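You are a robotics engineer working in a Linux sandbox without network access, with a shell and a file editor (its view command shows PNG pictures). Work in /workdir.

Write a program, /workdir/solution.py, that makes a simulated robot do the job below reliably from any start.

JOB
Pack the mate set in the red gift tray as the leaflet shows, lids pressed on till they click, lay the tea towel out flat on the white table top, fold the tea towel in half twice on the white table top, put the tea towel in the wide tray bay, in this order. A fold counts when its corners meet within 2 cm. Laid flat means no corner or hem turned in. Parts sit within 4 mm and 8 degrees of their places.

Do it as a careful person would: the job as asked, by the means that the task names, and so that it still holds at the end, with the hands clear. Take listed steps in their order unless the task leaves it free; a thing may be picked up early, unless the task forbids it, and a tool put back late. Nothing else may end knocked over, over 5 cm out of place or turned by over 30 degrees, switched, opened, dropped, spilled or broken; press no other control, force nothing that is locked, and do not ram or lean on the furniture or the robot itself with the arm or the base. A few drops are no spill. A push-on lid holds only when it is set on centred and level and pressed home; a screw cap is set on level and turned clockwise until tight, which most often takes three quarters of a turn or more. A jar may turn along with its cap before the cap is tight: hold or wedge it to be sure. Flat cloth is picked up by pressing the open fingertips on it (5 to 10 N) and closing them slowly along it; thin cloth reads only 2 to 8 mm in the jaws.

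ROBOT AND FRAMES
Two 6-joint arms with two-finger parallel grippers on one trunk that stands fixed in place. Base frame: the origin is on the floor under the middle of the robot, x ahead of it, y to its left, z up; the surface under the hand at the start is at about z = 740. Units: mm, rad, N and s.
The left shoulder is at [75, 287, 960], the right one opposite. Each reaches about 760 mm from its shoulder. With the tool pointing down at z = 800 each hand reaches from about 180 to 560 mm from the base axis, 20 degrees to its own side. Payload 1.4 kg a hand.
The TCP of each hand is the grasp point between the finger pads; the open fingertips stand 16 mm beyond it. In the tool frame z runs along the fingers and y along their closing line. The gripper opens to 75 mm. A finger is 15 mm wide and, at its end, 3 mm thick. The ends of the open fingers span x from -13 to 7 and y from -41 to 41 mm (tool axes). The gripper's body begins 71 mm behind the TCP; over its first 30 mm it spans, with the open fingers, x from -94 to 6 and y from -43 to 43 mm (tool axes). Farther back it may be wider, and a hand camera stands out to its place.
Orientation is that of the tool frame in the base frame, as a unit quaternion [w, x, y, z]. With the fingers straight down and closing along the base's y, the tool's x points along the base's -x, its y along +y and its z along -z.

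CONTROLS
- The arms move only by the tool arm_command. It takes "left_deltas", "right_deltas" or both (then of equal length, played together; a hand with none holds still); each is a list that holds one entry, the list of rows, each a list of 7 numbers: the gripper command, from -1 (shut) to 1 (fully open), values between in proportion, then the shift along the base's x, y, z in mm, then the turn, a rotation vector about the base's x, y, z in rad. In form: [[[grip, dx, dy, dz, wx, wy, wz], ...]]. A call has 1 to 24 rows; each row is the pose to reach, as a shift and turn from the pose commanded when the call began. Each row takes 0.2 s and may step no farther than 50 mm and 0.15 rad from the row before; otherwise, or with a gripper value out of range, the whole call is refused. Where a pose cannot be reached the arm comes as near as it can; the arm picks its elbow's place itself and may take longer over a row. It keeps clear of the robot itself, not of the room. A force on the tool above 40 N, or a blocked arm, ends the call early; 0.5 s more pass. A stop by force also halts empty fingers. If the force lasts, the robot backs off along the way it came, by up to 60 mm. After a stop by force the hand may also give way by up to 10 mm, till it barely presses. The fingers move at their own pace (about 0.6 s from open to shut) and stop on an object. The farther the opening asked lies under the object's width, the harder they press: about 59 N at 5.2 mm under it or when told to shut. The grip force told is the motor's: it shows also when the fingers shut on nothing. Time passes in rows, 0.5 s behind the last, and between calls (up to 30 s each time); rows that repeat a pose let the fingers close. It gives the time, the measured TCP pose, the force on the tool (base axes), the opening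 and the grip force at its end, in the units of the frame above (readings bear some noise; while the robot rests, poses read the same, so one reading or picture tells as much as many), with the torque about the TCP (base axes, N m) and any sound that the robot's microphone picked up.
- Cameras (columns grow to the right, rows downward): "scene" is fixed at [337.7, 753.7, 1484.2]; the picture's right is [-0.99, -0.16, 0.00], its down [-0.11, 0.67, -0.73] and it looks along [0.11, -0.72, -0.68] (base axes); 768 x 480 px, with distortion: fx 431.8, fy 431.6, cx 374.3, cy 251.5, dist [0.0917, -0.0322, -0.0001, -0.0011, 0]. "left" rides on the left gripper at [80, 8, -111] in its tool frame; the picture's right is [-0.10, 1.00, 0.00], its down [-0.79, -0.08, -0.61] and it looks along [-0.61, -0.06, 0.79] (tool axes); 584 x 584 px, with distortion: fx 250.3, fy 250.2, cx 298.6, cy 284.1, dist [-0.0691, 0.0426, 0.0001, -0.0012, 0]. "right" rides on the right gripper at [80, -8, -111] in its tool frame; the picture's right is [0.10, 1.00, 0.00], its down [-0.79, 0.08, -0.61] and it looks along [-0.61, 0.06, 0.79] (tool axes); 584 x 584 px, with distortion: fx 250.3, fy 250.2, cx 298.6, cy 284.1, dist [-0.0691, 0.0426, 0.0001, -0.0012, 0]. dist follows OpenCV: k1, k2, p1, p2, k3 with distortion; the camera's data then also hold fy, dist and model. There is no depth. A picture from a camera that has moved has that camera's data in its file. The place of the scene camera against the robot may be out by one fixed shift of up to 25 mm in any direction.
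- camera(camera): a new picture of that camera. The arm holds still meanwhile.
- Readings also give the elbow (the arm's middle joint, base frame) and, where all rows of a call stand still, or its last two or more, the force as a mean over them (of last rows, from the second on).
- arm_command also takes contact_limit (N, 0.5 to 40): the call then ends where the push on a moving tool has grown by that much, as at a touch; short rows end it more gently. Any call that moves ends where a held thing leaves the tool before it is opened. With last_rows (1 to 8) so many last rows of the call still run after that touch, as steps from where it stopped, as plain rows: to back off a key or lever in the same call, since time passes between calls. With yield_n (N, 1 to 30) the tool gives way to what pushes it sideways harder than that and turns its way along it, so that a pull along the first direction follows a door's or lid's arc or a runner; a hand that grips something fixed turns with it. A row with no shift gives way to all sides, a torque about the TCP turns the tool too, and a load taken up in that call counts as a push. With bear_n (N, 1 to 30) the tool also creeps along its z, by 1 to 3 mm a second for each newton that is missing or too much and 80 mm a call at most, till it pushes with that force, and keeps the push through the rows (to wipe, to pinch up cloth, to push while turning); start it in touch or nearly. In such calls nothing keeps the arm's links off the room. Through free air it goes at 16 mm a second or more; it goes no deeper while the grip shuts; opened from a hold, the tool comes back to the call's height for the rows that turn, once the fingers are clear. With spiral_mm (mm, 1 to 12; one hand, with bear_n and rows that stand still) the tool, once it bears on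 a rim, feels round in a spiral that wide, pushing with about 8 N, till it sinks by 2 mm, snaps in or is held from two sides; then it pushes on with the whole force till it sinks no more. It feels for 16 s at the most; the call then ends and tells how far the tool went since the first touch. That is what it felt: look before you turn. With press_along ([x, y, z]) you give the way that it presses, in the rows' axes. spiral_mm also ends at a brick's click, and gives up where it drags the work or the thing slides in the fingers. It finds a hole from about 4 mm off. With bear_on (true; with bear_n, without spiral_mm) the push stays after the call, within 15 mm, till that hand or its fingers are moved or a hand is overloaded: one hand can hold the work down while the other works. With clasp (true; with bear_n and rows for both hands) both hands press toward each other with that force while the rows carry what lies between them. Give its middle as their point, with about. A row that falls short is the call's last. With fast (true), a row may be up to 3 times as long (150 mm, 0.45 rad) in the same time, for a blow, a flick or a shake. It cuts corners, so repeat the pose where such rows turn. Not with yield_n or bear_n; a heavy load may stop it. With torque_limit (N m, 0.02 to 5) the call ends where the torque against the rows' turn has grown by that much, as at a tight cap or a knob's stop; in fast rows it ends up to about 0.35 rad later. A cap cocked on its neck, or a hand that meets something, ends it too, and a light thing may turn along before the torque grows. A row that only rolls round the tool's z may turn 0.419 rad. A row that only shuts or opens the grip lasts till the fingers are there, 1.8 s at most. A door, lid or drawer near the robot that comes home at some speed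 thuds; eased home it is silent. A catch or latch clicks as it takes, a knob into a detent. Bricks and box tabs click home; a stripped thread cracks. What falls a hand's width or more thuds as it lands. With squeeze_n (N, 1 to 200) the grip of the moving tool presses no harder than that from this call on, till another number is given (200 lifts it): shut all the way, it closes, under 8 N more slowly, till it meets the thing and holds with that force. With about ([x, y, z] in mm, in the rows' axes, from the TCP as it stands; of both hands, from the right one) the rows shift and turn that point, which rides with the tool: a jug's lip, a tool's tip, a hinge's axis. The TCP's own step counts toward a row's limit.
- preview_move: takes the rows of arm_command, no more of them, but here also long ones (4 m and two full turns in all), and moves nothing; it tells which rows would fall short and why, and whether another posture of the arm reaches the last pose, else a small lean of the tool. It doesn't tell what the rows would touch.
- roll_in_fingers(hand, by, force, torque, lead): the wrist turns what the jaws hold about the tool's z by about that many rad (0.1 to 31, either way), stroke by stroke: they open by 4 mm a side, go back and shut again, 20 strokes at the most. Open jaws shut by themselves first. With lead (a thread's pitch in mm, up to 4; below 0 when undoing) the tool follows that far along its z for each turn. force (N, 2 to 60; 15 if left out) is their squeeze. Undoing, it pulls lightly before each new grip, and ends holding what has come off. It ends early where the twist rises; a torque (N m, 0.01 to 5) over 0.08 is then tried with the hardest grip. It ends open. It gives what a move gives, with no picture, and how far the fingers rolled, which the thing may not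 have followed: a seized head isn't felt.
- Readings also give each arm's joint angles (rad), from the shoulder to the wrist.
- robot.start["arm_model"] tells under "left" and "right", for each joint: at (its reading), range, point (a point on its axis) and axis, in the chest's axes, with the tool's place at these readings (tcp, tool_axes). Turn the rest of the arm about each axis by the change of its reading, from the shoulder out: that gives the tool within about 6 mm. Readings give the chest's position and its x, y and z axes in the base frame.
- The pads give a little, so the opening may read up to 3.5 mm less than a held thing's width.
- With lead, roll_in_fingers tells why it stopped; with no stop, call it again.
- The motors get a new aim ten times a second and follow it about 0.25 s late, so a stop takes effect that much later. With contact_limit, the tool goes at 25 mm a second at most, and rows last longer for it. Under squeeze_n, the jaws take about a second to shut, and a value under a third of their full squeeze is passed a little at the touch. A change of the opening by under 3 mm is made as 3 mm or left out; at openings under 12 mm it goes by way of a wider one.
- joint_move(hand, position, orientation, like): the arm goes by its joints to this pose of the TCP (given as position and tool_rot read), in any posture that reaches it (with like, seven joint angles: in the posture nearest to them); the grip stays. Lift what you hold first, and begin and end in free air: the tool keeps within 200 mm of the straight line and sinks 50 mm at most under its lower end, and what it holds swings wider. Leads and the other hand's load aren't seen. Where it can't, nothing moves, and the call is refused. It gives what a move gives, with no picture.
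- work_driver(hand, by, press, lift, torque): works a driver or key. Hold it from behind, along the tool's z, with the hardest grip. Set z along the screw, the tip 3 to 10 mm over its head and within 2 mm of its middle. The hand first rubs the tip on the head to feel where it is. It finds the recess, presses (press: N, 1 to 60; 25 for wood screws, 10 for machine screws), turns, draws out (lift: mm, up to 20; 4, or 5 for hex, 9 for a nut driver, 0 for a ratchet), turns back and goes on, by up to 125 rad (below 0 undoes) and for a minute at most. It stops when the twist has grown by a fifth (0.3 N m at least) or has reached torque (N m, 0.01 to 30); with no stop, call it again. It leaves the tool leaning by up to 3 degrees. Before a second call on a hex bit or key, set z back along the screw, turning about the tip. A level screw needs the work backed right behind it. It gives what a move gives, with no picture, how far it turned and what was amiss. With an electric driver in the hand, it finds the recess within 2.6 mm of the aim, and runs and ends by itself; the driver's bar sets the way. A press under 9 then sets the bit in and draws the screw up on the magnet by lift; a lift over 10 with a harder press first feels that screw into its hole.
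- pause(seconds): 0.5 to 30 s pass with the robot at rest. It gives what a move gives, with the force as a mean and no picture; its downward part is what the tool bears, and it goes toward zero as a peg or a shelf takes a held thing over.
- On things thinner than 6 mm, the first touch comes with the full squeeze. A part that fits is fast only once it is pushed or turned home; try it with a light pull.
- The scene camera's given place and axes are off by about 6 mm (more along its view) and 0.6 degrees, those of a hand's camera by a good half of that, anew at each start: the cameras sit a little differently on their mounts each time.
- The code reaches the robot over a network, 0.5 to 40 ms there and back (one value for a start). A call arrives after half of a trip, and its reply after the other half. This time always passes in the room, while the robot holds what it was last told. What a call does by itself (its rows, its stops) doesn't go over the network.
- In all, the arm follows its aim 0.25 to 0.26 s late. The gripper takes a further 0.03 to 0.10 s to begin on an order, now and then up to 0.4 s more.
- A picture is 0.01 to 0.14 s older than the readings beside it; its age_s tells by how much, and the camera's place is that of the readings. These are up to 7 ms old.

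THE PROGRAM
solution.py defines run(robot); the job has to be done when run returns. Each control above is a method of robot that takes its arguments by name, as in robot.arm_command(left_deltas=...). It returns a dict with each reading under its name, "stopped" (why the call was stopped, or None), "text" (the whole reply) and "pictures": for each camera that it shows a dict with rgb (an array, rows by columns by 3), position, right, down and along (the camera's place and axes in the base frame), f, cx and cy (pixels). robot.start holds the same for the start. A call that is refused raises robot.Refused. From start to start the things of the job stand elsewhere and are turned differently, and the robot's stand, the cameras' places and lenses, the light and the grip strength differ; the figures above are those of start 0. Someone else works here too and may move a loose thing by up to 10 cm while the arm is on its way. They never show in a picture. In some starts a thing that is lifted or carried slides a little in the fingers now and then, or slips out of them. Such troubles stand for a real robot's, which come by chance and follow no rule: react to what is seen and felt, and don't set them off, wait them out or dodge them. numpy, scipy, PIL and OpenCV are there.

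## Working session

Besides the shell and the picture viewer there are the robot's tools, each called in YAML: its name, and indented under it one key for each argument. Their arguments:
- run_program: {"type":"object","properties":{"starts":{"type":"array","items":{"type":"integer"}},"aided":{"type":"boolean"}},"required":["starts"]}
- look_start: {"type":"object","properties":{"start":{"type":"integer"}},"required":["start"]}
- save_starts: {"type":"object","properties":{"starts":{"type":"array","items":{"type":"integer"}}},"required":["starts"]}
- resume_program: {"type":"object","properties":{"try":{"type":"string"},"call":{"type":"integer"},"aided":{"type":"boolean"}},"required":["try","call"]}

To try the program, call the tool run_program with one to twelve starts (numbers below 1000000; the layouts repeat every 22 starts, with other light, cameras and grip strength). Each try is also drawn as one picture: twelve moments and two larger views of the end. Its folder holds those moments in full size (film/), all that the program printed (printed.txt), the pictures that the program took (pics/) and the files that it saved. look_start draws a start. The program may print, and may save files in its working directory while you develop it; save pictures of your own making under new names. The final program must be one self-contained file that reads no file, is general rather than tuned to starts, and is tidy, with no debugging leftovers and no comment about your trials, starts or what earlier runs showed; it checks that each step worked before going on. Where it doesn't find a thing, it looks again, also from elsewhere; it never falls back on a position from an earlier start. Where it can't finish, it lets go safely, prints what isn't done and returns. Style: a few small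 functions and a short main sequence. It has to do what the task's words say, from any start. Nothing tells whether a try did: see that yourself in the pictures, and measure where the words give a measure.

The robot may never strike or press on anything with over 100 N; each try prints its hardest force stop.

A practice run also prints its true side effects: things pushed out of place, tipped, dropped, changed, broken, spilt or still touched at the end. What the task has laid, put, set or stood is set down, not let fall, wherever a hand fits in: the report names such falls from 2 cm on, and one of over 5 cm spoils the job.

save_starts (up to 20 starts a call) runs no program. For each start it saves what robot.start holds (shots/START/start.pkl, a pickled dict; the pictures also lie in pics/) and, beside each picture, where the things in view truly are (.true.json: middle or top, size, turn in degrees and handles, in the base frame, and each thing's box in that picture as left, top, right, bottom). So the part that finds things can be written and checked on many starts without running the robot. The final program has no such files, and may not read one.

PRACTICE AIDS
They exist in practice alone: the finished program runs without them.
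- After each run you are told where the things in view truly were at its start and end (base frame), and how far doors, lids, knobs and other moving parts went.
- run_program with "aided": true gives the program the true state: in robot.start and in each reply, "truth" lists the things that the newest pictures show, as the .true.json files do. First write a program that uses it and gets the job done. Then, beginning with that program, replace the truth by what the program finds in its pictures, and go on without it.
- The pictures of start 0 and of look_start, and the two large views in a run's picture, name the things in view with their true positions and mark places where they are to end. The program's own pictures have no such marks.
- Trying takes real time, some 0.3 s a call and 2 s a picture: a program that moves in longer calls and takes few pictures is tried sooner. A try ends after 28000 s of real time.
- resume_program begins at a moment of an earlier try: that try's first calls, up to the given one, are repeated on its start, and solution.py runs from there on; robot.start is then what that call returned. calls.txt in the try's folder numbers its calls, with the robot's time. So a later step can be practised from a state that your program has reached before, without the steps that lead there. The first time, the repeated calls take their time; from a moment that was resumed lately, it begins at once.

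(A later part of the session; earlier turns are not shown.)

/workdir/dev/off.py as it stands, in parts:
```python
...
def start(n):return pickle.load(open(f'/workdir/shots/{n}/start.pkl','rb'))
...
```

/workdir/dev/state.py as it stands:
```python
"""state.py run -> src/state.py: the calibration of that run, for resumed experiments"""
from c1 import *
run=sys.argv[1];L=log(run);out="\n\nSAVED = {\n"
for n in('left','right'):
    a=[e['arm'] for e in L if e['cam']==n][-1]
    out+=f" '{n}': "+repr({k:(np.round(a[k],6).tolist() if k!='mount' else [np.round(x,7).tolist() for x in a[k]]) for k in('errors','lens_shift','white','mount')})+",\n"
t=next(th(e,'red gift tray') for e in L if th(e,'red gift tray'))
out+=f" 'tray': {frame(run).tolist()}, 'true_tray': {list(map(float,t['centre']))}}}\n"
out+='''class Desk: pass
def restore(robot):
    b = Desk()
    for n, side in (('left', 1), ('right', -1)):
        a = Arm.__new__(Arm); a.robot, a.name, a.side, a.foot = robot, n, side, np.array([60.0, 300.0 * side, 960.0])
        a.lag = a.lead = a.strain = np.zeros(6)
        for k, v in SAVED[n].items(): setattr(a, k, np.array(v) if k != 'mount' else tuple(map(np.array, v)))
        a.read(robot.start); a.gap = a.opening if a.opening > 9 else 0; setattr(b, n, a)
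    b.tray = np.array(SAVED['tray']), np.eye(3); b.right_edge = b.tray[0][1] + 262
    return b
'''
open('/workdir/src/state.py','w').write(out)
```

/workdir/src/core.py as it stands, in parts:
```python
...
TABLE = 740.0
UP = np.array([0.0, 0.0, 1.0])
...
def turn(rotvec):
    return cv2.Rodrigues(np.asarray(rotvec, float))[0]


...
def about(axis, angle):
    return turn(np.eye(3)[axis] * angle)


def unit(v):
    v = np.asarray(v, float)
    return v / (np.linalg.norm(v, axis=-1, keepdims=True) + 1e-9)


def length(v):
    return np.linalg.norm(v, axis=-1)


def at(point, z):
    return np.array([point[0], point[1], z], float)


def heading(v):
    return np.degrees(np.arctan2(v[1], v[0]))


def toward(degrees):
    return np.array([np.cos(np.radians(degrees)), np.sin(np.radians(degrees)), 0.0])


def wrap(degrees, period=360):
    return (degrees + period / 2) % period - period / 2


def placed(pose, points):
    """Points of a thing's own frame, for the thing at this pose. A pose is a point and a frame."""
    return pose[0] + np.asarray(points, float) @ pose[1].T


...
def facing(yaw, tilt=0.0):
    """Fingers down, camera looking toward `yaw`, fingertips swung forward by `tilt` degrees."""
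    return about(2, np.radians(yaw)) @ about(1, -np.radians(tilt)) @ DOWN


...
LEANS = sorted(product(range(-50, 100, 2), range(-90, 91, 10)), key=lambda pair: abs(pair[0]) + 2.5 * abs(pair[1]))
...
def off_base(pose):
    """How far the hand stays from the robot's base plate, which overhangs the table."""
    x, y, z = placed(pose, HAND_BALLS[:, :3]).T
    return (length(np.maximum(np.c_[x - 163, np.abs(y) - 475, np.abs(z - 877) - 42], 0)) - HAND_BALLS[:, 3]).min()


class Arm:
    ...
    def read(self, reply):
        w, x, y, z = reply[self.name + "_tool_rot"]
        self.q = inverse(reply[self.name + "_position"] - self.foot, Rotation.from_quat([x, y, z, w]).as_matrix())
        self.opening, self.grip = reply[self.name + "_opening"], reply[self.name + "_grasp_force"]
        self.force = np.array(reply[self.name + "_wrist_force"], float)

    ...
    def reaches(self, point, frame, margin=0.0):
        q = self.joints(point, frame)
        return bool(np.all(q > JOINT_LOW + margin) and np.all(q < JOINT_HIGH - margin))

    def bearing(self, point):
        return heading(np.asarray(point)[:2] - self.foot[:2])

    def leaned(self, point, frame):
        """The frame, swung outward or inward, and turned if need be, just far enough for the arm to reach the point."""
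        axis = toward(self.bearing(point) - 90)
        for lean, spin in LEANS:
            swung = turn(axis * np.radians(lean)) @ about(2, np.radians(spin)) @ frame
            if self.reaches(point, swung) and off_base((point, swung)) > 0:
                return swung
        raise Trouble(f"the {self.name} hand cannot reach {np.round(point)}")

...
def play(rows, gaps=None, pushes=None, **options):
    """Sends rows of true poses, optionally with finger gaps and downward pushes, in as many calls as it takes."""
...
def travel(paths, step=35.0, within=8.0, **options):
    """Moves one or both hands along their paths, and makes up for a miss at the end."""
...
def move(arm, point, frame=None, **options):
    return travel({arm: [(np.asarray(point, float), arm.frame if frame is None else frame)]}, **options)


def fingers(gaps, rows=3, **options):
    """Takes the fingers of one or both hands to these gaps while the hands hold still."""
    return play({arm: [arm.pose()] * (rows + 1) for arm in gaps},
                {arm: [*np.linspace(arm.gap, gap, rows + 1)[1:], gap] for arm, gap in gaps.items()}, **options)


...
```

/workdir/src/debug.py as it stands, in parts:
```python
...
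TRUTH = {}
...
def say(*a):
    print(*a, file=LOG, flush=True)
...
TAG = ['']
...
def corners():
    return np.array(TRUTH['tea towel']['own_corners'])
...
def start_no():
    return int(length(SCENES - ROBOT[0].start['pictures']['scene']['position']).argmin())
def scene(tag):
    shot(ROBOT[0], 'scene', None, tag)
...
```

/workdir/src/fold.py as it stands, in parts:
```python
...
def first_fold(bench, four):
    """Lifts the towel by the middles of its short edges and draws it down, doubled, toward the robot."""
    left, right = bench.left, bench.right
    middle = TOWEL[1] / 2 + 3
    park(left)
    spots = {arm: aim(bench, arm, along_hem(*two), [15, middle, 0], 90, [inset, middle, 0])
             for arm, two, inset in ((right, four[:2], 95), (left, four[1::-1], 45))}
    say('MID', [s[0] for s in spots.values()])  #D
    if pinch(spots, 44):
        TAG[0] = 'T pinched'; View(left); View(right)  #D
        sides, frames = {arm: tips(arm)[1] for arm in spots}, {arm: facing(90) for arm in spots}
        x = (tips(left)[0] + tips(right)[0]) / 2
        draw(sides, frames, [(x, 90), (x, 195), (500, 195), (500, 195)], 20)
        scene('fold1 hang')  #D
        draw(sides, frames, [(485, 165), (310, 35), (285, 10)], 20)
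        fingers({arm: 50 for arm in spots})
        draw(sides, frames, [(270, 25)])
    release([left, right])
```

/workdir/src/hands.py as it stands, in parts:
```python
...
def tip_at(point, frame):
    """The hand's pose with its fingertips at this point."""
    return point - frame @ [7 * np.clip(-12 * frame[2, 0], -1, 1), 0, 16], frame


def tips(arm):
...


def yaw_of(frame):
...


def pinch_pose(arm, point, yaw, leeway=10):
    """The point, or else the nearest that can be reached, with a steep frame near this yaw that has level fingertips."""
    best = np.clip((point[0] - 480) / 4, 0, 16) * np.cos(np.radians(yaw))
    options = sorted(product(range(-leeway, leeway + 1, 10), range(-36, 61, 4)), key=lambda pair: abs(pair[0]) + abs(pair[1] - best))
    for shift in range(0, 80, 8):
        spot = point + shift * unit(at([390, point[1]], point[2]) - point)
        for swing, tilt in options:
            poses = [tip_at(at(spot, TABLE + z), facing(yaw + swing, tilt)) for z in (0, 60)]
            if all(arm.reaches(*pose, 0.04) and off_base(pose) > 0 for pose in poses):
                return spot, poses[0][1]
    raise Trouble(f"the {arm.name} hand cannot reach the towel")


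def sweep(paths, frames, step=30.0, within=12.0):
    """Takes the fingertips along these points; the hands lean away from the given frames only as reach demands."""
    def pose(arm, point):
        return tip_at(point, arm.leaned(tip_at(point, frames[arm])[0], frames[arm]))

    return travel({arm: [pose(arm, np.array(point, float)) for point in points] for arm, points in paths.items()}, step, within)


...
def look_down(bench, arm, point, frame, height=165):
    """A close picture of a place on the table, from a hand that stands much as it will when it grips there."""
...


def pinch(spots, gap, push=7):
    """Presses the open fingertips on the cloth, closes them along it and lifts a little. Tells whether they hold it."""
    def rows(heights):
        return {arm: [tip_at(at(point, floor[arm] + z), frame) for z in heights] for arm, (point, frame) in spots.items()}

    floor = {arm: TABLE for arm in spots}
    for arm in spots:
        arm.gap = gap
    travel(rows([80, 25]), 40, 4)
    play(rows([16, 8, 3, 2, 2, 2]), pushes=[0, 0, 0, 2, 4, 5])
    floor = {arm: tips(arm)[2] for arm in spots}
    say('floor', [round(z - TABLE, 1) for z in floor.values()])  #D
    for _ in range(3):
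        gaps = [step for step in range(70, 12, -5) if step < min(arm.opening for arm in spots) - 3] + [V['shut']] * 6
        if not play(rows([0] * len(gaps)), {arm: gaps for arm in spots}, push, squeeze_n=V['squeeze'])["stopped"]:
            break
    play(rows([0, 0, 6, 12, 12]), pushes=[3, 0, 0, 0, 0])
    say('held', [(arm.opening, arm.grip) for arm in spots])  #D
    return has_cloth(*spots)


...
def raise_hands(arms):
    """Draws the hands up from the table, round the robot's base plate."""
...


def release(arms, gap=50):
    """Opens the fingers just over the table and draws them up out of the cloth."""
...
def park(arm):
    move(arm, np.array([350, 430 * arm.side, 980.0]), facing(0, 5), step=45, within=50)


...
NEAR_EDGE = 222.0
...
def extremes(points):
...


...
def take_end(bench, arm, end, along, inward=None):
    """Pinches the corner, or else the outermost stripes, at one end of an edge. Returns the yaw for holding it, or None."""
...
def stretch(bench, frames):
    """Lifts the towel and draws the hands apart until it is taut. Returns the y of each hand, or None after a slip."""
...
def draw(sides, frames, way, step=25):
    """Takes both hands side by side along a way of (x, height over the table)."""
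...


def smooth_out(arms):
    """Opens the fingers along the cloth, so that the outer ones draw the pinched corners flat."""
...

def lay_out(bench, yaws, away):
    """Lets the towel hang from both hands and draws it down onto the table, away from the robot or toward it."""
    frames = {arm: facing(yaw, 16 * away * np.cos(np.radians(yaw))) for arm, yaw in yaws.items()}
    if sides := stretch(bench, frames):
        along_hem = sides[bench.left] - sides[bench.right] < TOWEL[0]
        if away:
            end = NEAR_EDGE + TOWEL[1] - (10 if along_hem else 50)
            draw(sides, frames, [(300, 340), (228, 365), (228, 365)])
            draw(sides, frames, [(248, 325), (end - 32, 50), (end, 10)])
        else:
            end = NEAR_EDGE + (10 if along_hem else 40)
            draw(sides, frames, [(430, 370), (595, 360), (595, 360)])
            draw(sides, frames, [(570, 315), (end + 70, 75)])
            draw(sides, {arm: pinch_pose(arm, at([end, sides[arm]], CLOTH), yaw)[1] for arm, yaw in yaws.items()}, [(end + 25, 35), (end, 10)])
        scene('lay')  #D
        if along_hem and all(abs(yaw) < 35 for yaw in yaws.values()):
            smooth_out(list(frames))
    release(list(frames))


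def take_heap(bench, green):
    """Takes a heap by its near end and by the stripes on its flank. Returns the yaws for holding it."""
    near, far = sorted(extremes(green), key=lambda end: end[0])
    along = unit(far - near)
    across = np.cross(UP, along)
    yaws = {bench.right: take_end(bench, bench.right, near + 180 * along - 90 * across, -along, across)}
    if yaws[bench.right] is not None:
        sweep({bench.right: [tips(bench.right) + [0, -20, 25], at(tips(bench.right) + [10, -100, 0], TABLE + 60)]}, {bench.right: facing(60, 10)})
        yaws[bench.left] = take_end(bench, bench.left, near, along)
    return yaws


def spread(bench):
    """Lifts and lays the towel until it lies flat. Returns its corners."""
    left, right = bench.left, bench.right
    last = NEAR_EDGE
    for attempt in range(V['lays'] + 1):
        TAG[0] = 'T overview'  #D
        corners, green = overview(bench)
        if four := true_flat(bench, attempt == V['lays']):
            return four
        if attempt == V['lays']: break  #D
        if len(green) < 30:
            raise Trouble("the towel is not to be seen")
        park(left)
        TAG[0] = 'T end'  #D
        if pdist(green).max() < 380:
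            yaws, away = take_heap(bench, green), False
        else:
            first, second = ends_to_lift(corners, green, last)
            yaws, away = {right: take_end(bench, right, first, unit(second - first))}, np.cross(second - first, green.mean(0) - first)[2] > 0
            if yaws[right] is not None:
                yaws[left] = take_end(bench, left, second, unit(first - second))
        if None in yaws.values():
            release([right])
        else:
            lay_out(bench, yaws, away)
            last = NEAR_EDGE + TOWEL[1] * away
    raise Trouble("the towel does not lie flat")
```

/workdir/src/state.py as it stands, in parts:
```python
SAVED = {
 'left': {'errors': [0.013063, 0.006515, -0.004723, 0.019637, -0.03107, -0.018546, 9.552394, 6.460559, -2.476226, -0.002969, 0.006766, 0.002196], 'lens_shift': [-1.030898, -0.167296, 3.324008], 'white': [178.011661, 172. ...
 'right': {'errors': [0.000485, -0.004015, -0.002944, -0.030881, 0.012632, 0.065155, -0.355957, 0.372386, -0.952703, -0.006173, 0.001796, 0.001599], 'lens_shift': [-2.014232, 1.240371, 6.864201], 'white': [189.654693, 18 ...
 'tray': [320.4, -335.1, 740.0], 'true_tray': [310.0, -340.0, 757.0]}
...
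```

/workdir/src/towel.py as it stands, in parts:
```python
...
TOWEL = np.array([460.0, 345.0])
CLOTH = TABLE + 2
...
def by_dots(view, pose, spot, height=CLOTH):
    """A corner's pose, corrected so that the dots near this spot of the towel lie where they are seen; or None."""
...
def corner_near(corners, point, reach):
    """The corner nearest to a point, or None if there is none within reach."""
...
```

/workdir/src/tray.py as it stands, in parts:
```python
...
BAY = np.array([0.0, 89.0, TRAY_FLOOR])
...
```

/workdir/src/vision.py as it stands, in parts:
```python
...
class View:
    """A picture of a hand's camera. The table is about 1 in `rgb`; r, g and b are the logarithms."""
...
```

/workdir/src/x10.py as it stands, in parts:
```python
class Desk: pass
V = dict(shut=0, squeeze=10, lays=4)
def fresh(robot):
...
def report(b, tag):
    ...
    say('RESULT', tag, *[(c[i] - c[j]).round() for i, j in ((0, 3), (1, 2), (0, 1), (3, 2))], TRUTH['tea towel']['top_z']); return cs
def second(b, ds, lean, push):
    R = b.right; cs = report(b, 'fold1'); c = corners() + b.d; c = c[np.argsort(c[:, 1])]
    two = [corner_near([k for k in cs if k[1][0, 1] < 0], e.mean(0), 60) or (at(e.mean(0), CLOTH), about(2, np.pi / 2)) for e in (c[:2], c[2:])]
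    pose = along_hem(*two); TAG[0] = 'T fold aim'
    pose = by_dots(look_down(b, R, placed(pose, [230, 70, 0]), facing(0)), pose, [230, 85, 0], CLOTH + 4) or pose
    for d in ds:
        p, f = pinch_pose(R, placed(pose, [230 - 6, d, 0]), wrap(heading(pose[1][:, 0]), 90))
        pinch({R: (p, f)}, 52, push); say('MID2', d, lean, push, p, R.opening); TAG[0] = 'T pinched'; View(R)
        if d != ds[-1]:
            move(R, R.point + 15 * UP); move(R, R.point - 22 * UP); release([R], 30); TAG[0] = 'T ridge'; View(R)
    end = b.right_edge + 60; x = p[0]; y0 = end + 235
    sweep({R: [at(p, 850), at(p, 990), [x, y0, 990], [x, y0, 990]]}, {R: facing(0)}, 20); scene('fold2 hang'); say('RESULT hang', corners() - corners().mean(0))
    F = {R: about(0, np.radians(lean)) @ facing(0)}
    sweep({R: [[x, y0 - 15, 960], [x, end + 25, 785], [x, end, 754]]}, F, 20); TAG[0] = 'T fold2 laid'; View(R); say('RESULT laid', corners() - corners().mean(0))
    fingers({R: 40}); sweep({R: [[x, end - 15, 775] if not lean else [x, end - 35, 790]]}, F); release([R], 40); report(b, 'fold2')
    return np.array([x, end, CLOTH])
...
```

View /workdir/v/a.png

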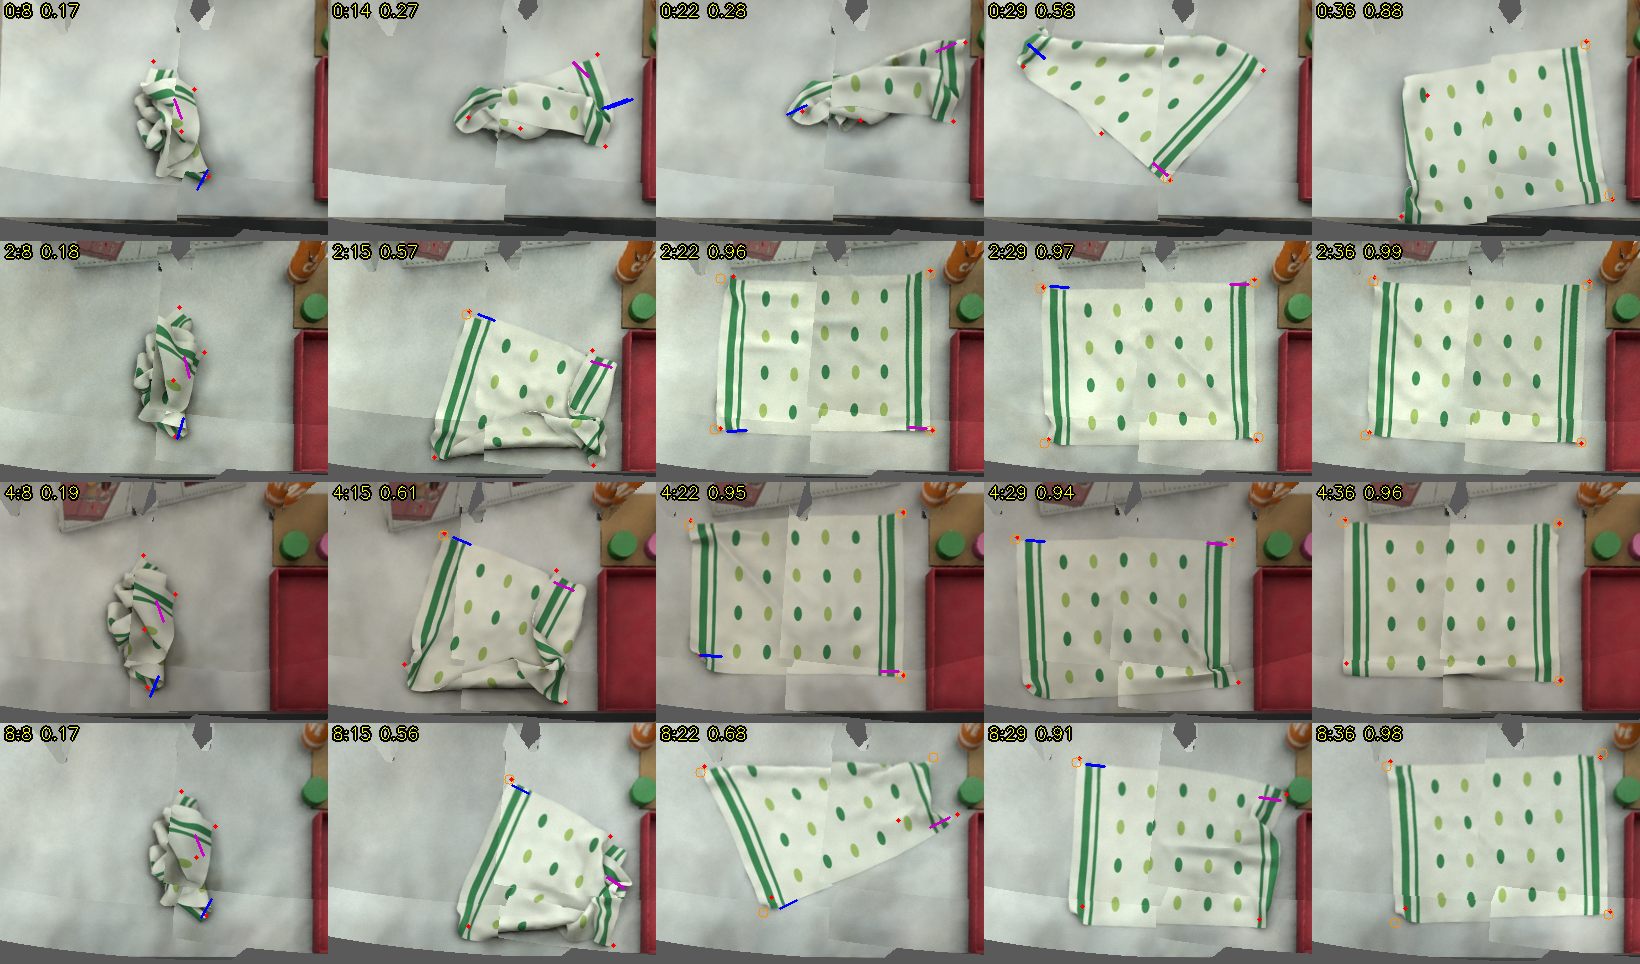

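```bash
cd /workdir; python3 - <<'E'
import re
s=open('src/hands.py').read()
s=s.replace("[V['shut']] * 6","[0] * 5").replace(", push, squeeze_n=V['squeeze'])",", push)")
s=s.replace("move(arm, np.array([350, 430 * arm.side, 980.0]), facing(0, 5), step=45, within=50)","move(arm, np.array([330, 500 * arm.side, 990.0]), facing(15 * arm.side, 5), step=45, within=50)")
a=s.index('def lay_out'); b=s.index('def take_heap')
s=s[:a]+'''def taut_way(size, drag):
    """The way that lays a hanging cloth down taut: distances still to go, and heights. Its free edge slides by `drag`."""
    return [(size * left + drag * share, max(size * height, 10)) for left, share, height in (
        (1, 1, 1.06), (0.9, 1, 0.99), (0.73, 0.8, 0.9), (0.37, 0.5, 0.6), (0.135, 0.25, 0.3), (0.04, 0.1, 0.13), (0, 0, 0))]


def lay_out(bench, yaws, away):
    """Lets the towel hang from both hands and draws it down onto the table, away from the robot or toward it."""
    frames = {arm: facing(yaw, 16 * away * np.cos(np.radians(yaw))) for arm, yaw in yaws.items()}
    if sides := stretch(bench, frames):
        along_hem = TOWEL[1] < sides[bench.left] - sides[bench.right] < TOWEL[0]
        inset = 10 if along_hem else 40
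        end, sign = (NEAR_EDGE + TOWEL[1] - inset, -1) if away else (NEAR_EDGE + inset, 1)
        way = [(end + sign * distance, height) for distance, height in taut_way(TOWEL[1] - 10, 30)]
        draw(sides, frames, [(400 + 50 * sign, 365), way[0], way[0]])
        draw(sides, frames, way[1:5])
        draw(sides, {arm: pinch_pose(arm, at([end, sides[arm]], CLOTH), yaw)[1] for arm, yaw in yaws.items()}, way[5:])
        scene('lay')  #D
        if along_hem and all(abs(yaw) < 35 for yaw in yaws.values()):
            smooth_out(list(frames))
    release(list(frames))


def take_heap(bench, green):
    """Takes a heap by its near end and by the stripes on its flank. Returns the yaws for holding it."""
    left, right = bench.left, bench.right
    near, far = sorted(extremes(green), key=lambda end: end[0])
    along = unit(far - near)
    across = np.cross(UP, along)
    look_down(bench, right, near + 180 * along - 70 * across, facing(80))
    c = corners() + bench.d
    point, frame = pinch_pose(right, at(c[2], CLOTH) - 26 * along + 14 * across, heading(along) + 90, 30)
    say('take_end', 'right', False, point, 0, round(yaw_of(frame)), 44)
    if not pinch({right: (point, frame)}, 44):
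        return {right: None}
    yaws = {right: 0}
    if V['open'] == 'B':
        sweep({right: [tips(right) + [0, -20, 25], at(tips(right) + [10, -100, 0], TABLE + 150), [330, near[1] - 330, TABLE + 230], [330, near[1] - 470, TABLE + 170]]}, {right: facing(10, 10)})
        look_down(bench, left, near + [30, -30, 0], facing(0, -10), 230)
        yaws[left] = take_end(bench, left, at(corners()[3] + bench.d, CLOTH), toward(-85))
    elif V['open'] == 'C':
        sweep({right: [tips(right) + [0, -20, 25], at(tips(right) + [10, -130, 0], TABLE + 80)]}, {right: facing(60, 10)})
        look_down(bench, left, near + 60 * along, facing(0, -10))
        point, frame = pinch_pose(left, at(corners()[3] + bench.d, CLOTH) + 62 * along + 8 * across, heading(-along) - 90, 90)
        say('take_end', 'left', False, point, 0, round(yaw_of(frame)), 44)
        yaws[left] = float(np.clip(wrap(yaw_of(frame) - heading(-along) + 90), -90, 90)) if pinch({left: (point, frame)}, 44) else None
    else:
        sweep({right: [tips(right) + [0, -20, 25], at(tips(right) + [-30, -150, 0], TABLE + 80)]}, {right: facing(70, 10)})
        yaws[right] = 60
        look_down(bench, left, far, facing(0, 10))
        yaws[left] = take_end(bench, left, at(corners()[1] + bench.d, CLOTH), toward(-120))
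    return yaws


def make_room(right, target):
    """Swings the right hand, with its corner, round the place that the left hand is going to."""
    offset = at(tips(right) - target, 0)
    if offset[1] > -250:
        side = np.sign(offset[0])
        goal = target + [side * min(abs(offset[0]), np.sqrt(max(length(offset) ** 2 - 290 ** 2, 0))), -290, 0]
        raise_hands([right])
        sweep({right: [at([np.clip(goal[0], 290, 480), goal[1]], TABLE + 90)]}, {right: right.frame})


'''+s[s.index('def spread'):]
s=s.replace("""            if yaws[right] is not None:
                yaws[left] = take_end(bench, left, second""","""            if yaws[right] is not None:
                make_room(right, second)
                yaws[left] = take_end(bench, left, second""")
s=s.replace("yaws, away = take_heap(bench, green), False","yaws, away = take_heap(bench, green), V['open'] == 'E'")
s=s.replace("if pdist(green).max() < 380:","if attempt == 0:")
s=s.replace("""    return travel({arm: [pose(arm, np.array(point, float)) for point in points]""","""    return travel({arm: [pose(arm, np.maximum(point, [195, -1000, 0])) for point in points]""")
s=s.replace("""        spot = point + shift * unit(at([390, point[1]], point[2]) - point)
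""","""        spot = np.maximum(point + shift * unit(at([390, point[1]], point[2]) - point), [205, -1000, 0])
""")
open('src/hands.py','w').write(s)
s=open('src/core.py').read()
s=s.replace('''        axis = toward(self.bearing(point) - 90)
        for lean, spin in LEANS:
            swung = turn(axis * np.radians(lean)) @ about(2, np.radians(spin)) @ frame
            if self.reaches(point, swung) and off_base((point, swung)) > 0:
                return swung
''','''        axis = toward(self.bearing(point) - 90)
        for least, (lean, spin) in product((0, -15), LEANS):
            swung = turn(axis * np.radians(lean)) @ about(2, np.radians(spin)) @ frame
            if self.reaches(point, swung) and off_base((point, swung)) > least:
                return swung
''')
open('src/core.py','w').write(s)
s=open('src/fold.py').read()
s=s.replace("""        draw(sides, frames, [(x, 90), (x, 195), (500, 195), (500, 195)], 20)
        scene('fold1 hang')  #D
        draw(sides, frames, [(485, 165), (310, 35), (285, 10)], 20)
""","""        way = [(285 + distance, height) for distance, height in taut_way(172, 55)]
        draw(sides, frames, [(x, 90), (x, 195), (way[0][0], 195), way[0]], 20)
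        draw(sides, frames, way[1:], 15)
""")
open('src/fold.py','w').write(s)
s=open('src/x10.py').read()
s=s[:s.index('def second')].replace("V = dict(shut=0, squeeze=10, lays=4)","V = dict(lays=4)")
open('src/exp.py','w').write(s)
open('src/x11.py','w').write('''
def rel(): c = corners(); return (c - c.mean(0)).round().astype(int).tolist()
def strip_pose(b):
    R = b.right; cs = report(b, 'fold1'); c = corners() + b.d; c = c[np.argsort(c[:, 1])]
    two = [corner_near([k for k in cs if k[1][0, 1] < 0], e.mean(0), 60) or (at(e.mean(0), CLOTH), about(2, np.pi / 2)) for e in (c[:2], c[2:])]
    pose = along_hem(*two); TAG[0] = 'T fold aim'
    return by_dots(look_down(b, R, placed(pose, [230, 70, 0]), facing(0)), pose, [230, 85, 0], CLOTH + 4) or pose
def second(b, gap, push, lean):
    R = b.right; pose = strip_pose(b); before = corners()
    p, f = pinch_pose(R, placed(pose, [230 - 3, 86, 0]), wrap(heading(pose[1][:, 0]), 90))
    pinch({R: (p, f)}, gap, push); TAG[0] = 'T pinched'; View(R); say('MID2', gap, push, lean, p, R.opening, (corners() - before)[:, :2].tolist())
    end = b.right_edge + 40; x = p[0]; way = [[x, end + d, TABLE + h] for d, h in taut_way(230, 40)]
    sweep({R: [at(p, 850), at(p, 995), at(way[0], 995), way[0]]}, {R: facing(0)}, 20); scene('fold2 hang'); say('RESULT hang', rel())
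    F = {R: about(0, np.radians(lean)) @ facing(0)}
    sweep({R: way[1:]}, F, 15); TAG[0] = 'T fold2 laid'; View(R); say('RESULT laid', rel())
    fingers({R: 40}); sweep({R: [[x, end - 15, 775] if not lean else [x, end - 35, 790]]}, F); release([R], 40); report(b, 'fold2')
    return np.array([x, end, CLOTH])
def transport(b, p):
    R = b.right; TAG[0] = 'T packet'; look_down(b, R, p, facing(0)); p = p + [0, 15, 0]
    f = about(0, np.radians(40)) @ facing(0); R.gap = 50; low = tip_at(p, f)[0] + 18 * UP; rows = lambda ys: {R: [(low + [0, y, z], f) for y, z in ys]}
    travel(rows([(-70, 70), (-50, 10)]), 30, 4); play(rows([(-45, 3), (-40, 0), (-30, 0), (-20, 0), (-10, 0), (0, 0), (0, 0)]), pushes=[0, 1, 1, 1, 1, 1, 1])
    TAG[0] = 'T scooped'; View(R)
    g = np.r_[np.linspace(45, 12, 6), [0] * 5]; play(rows([(-(50 - k) * .38, -(50 - k) * .25) for k in np.maximum(g, 12)]), {R: g})
    say('MID3', R.opening, R.grip); View(R); say('RESULT pinched', rel())
    t = tips(R); sweep({R: [t + [0, 20, 60], t + [0, 110, 200], t + [0, 120, 260]]}, {R: f}, 20)
    bay = placed(b.tray, BAY); way = [[bay[0] + 112 - d, bay[1], TABLE + 8 + h] for d, h in taut_way(215, 25)]; F = {R: about(2, np.pi / 2) @ facing(0)}
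    sweep({R: [[400, bay[1] + 130, 1030]]}, F, 20); sweep({R: [at(way[0], 1030), way[0], way[0]]}, F, 20); scene('bay hang'); say('RESULT bayhang', rel())
    sweep({R: way[1:4]}, F, 15); sweep({R: way[4:]}, {R: about(1, np.radians(25)) @ F[R]}, 15)
    fingers({R: 36}); release([R], 36); TAG[0] = 'T bay'; look_down(b, R, bay, facing(0), 230); c = corners()
    say('RESULT bay', rel(), TRUTH['tea towel']['top_z'], c.mean(0) + b.d - bay)
def pinches(b):
    R = b.right; park(b.left); TAG[0] = 'T'; View(R)
    for y, gap, push in ((260, 52, 16), (40, 72, 16), (150, 52, 30)):
        before = corners(); p, f = pinch_pose(R, np.array([372, y, CLOTH]), 0)
        pinch({R: (p, f)}, gap, push); View(R); say('MID2', gap, push, R.opening, (corners() - before)[:, :2].tolist())
        move(R, R.point + 40 * UP); View(R); move(R, R.point - 45 * UP); release([R], 60); View(R)
def main(robot):
    if robot.start['time_s'] > 5:
        b = restore(robot); b.d = b.tray[0] - at(SAVED['true_tray'], TABLE)
        return pinches(b)
    b = fresh(robot); N = [0, 1, 2, 3, 4, 5, 6, 7, 8, 10, 11, 12].index(start_no()); V['open'] = 'BCE'[N % 3]; say('variant', V)
    four = spread(b); scene('flat')
    first_fold(b, four)
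    p = second(b, *[(52, 16), (72, 16), (52, 28), (72, 28)][N // 3], 35)
    transport(b, p)
''')
E
cd dev; python3 state.py 018_start2; cd ..; python3 build.py core vision tray towel hands fold debug state exp x11
```

```text
(no output)
```

resume_program:
  try: "018_start2"
  call: 206
  aided: true

```text
start 2: the program ran to its end; ended at 450 s after 42 calls; force stops 0; side effects: none; picture: runs/019_start2/film.png
truly, at the start (base frame, mm): green yerba tin middle [600.0, -245.0, 789.0], turned -90.0 degrees; pink sugar tin middle [617.0, -336.0, 789.0], turned -146.0 degrees; orange coffee tin middle [602.0, -134.0, 789.0], turned 124.0 degrees; wooden mate cup middle [633.0, -499.0, 785.0], turned -156.0 degrees; steel drinking straw middle [518.0, -459.0, 770.0], turned -90.0 degrees; green tin lid middle [518.0, -165.0, 754.0], turned -90.0 degrees; pink tin lid middle [518.0, -245.0, 754.0], turned -90.0 degrees; orange tin lid middle [518.0, -325.0, 754.0], turned -90.0 degrees; tea towel middle [377.0, 155.0, 764.0], its own corners [[360.0, 144.0, 741.0], [520.0, 132.0, 741.0], [421.0, 77.0, 741.0], [236.0, 141.0, 741.0]], 18% lying open; white table top top [520.0, -40.0, 740.0], turned -90.0 degrees; wide tray bay top [310.0, -251.0, 745.0], turned -90.0 degrees; red gift tray middle [310.0, -340.0, 757.0], turned -90.0 degrees; mate set board middle [560.0, -340.0, 758.0], turned -90.0 degrees; mate set leaflet middle [736.0, 167.0, 873.0], turned -82.0 degrees
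truly, at the end (base frame, mm): green yerba tin middle [600.0, -245.0, 789.0], turned -90.0 degrees; pink sugar tin middle [617.0, -336.0, 789.0], turned -146.0 degrees; orange coffee tin middle [603.0, -134.0, 789.0], turned 122.0 degrees; wooden mate cup middle [633.0, -499.0, 785.0], turned -156.0 degrees; steel drinking straw middle [518.0, -459.0, 770.0], turned -90.0 degrees; green tin lid middle [518.0, -165.0, 754.0], turned -90.0 degrees; pink tin lid middle [518.0, -245.0, 754.0], turned -90.0 degrees; orange tin lid middle [518.0, -325.0, 754.0], turned -90.0 degrees; tea towel middle [377.0, 165.0, 745.0], its own corners [[482.0, 339.0, 741.0], [456.0, -36.0, 748.0], [451.0, -56.0, 745.0], [450.0, 393.0, 744.0]], 46% lying open; white table top top [520.0, -40.0, 740.0], turned -90.0 degrees; wide tray bay top [310.0, -251.0, 745.0], turned -90.0 degrees; mate set leaflet middle [736.0, 167.0, 873.0], turned -82.0 degrees
```

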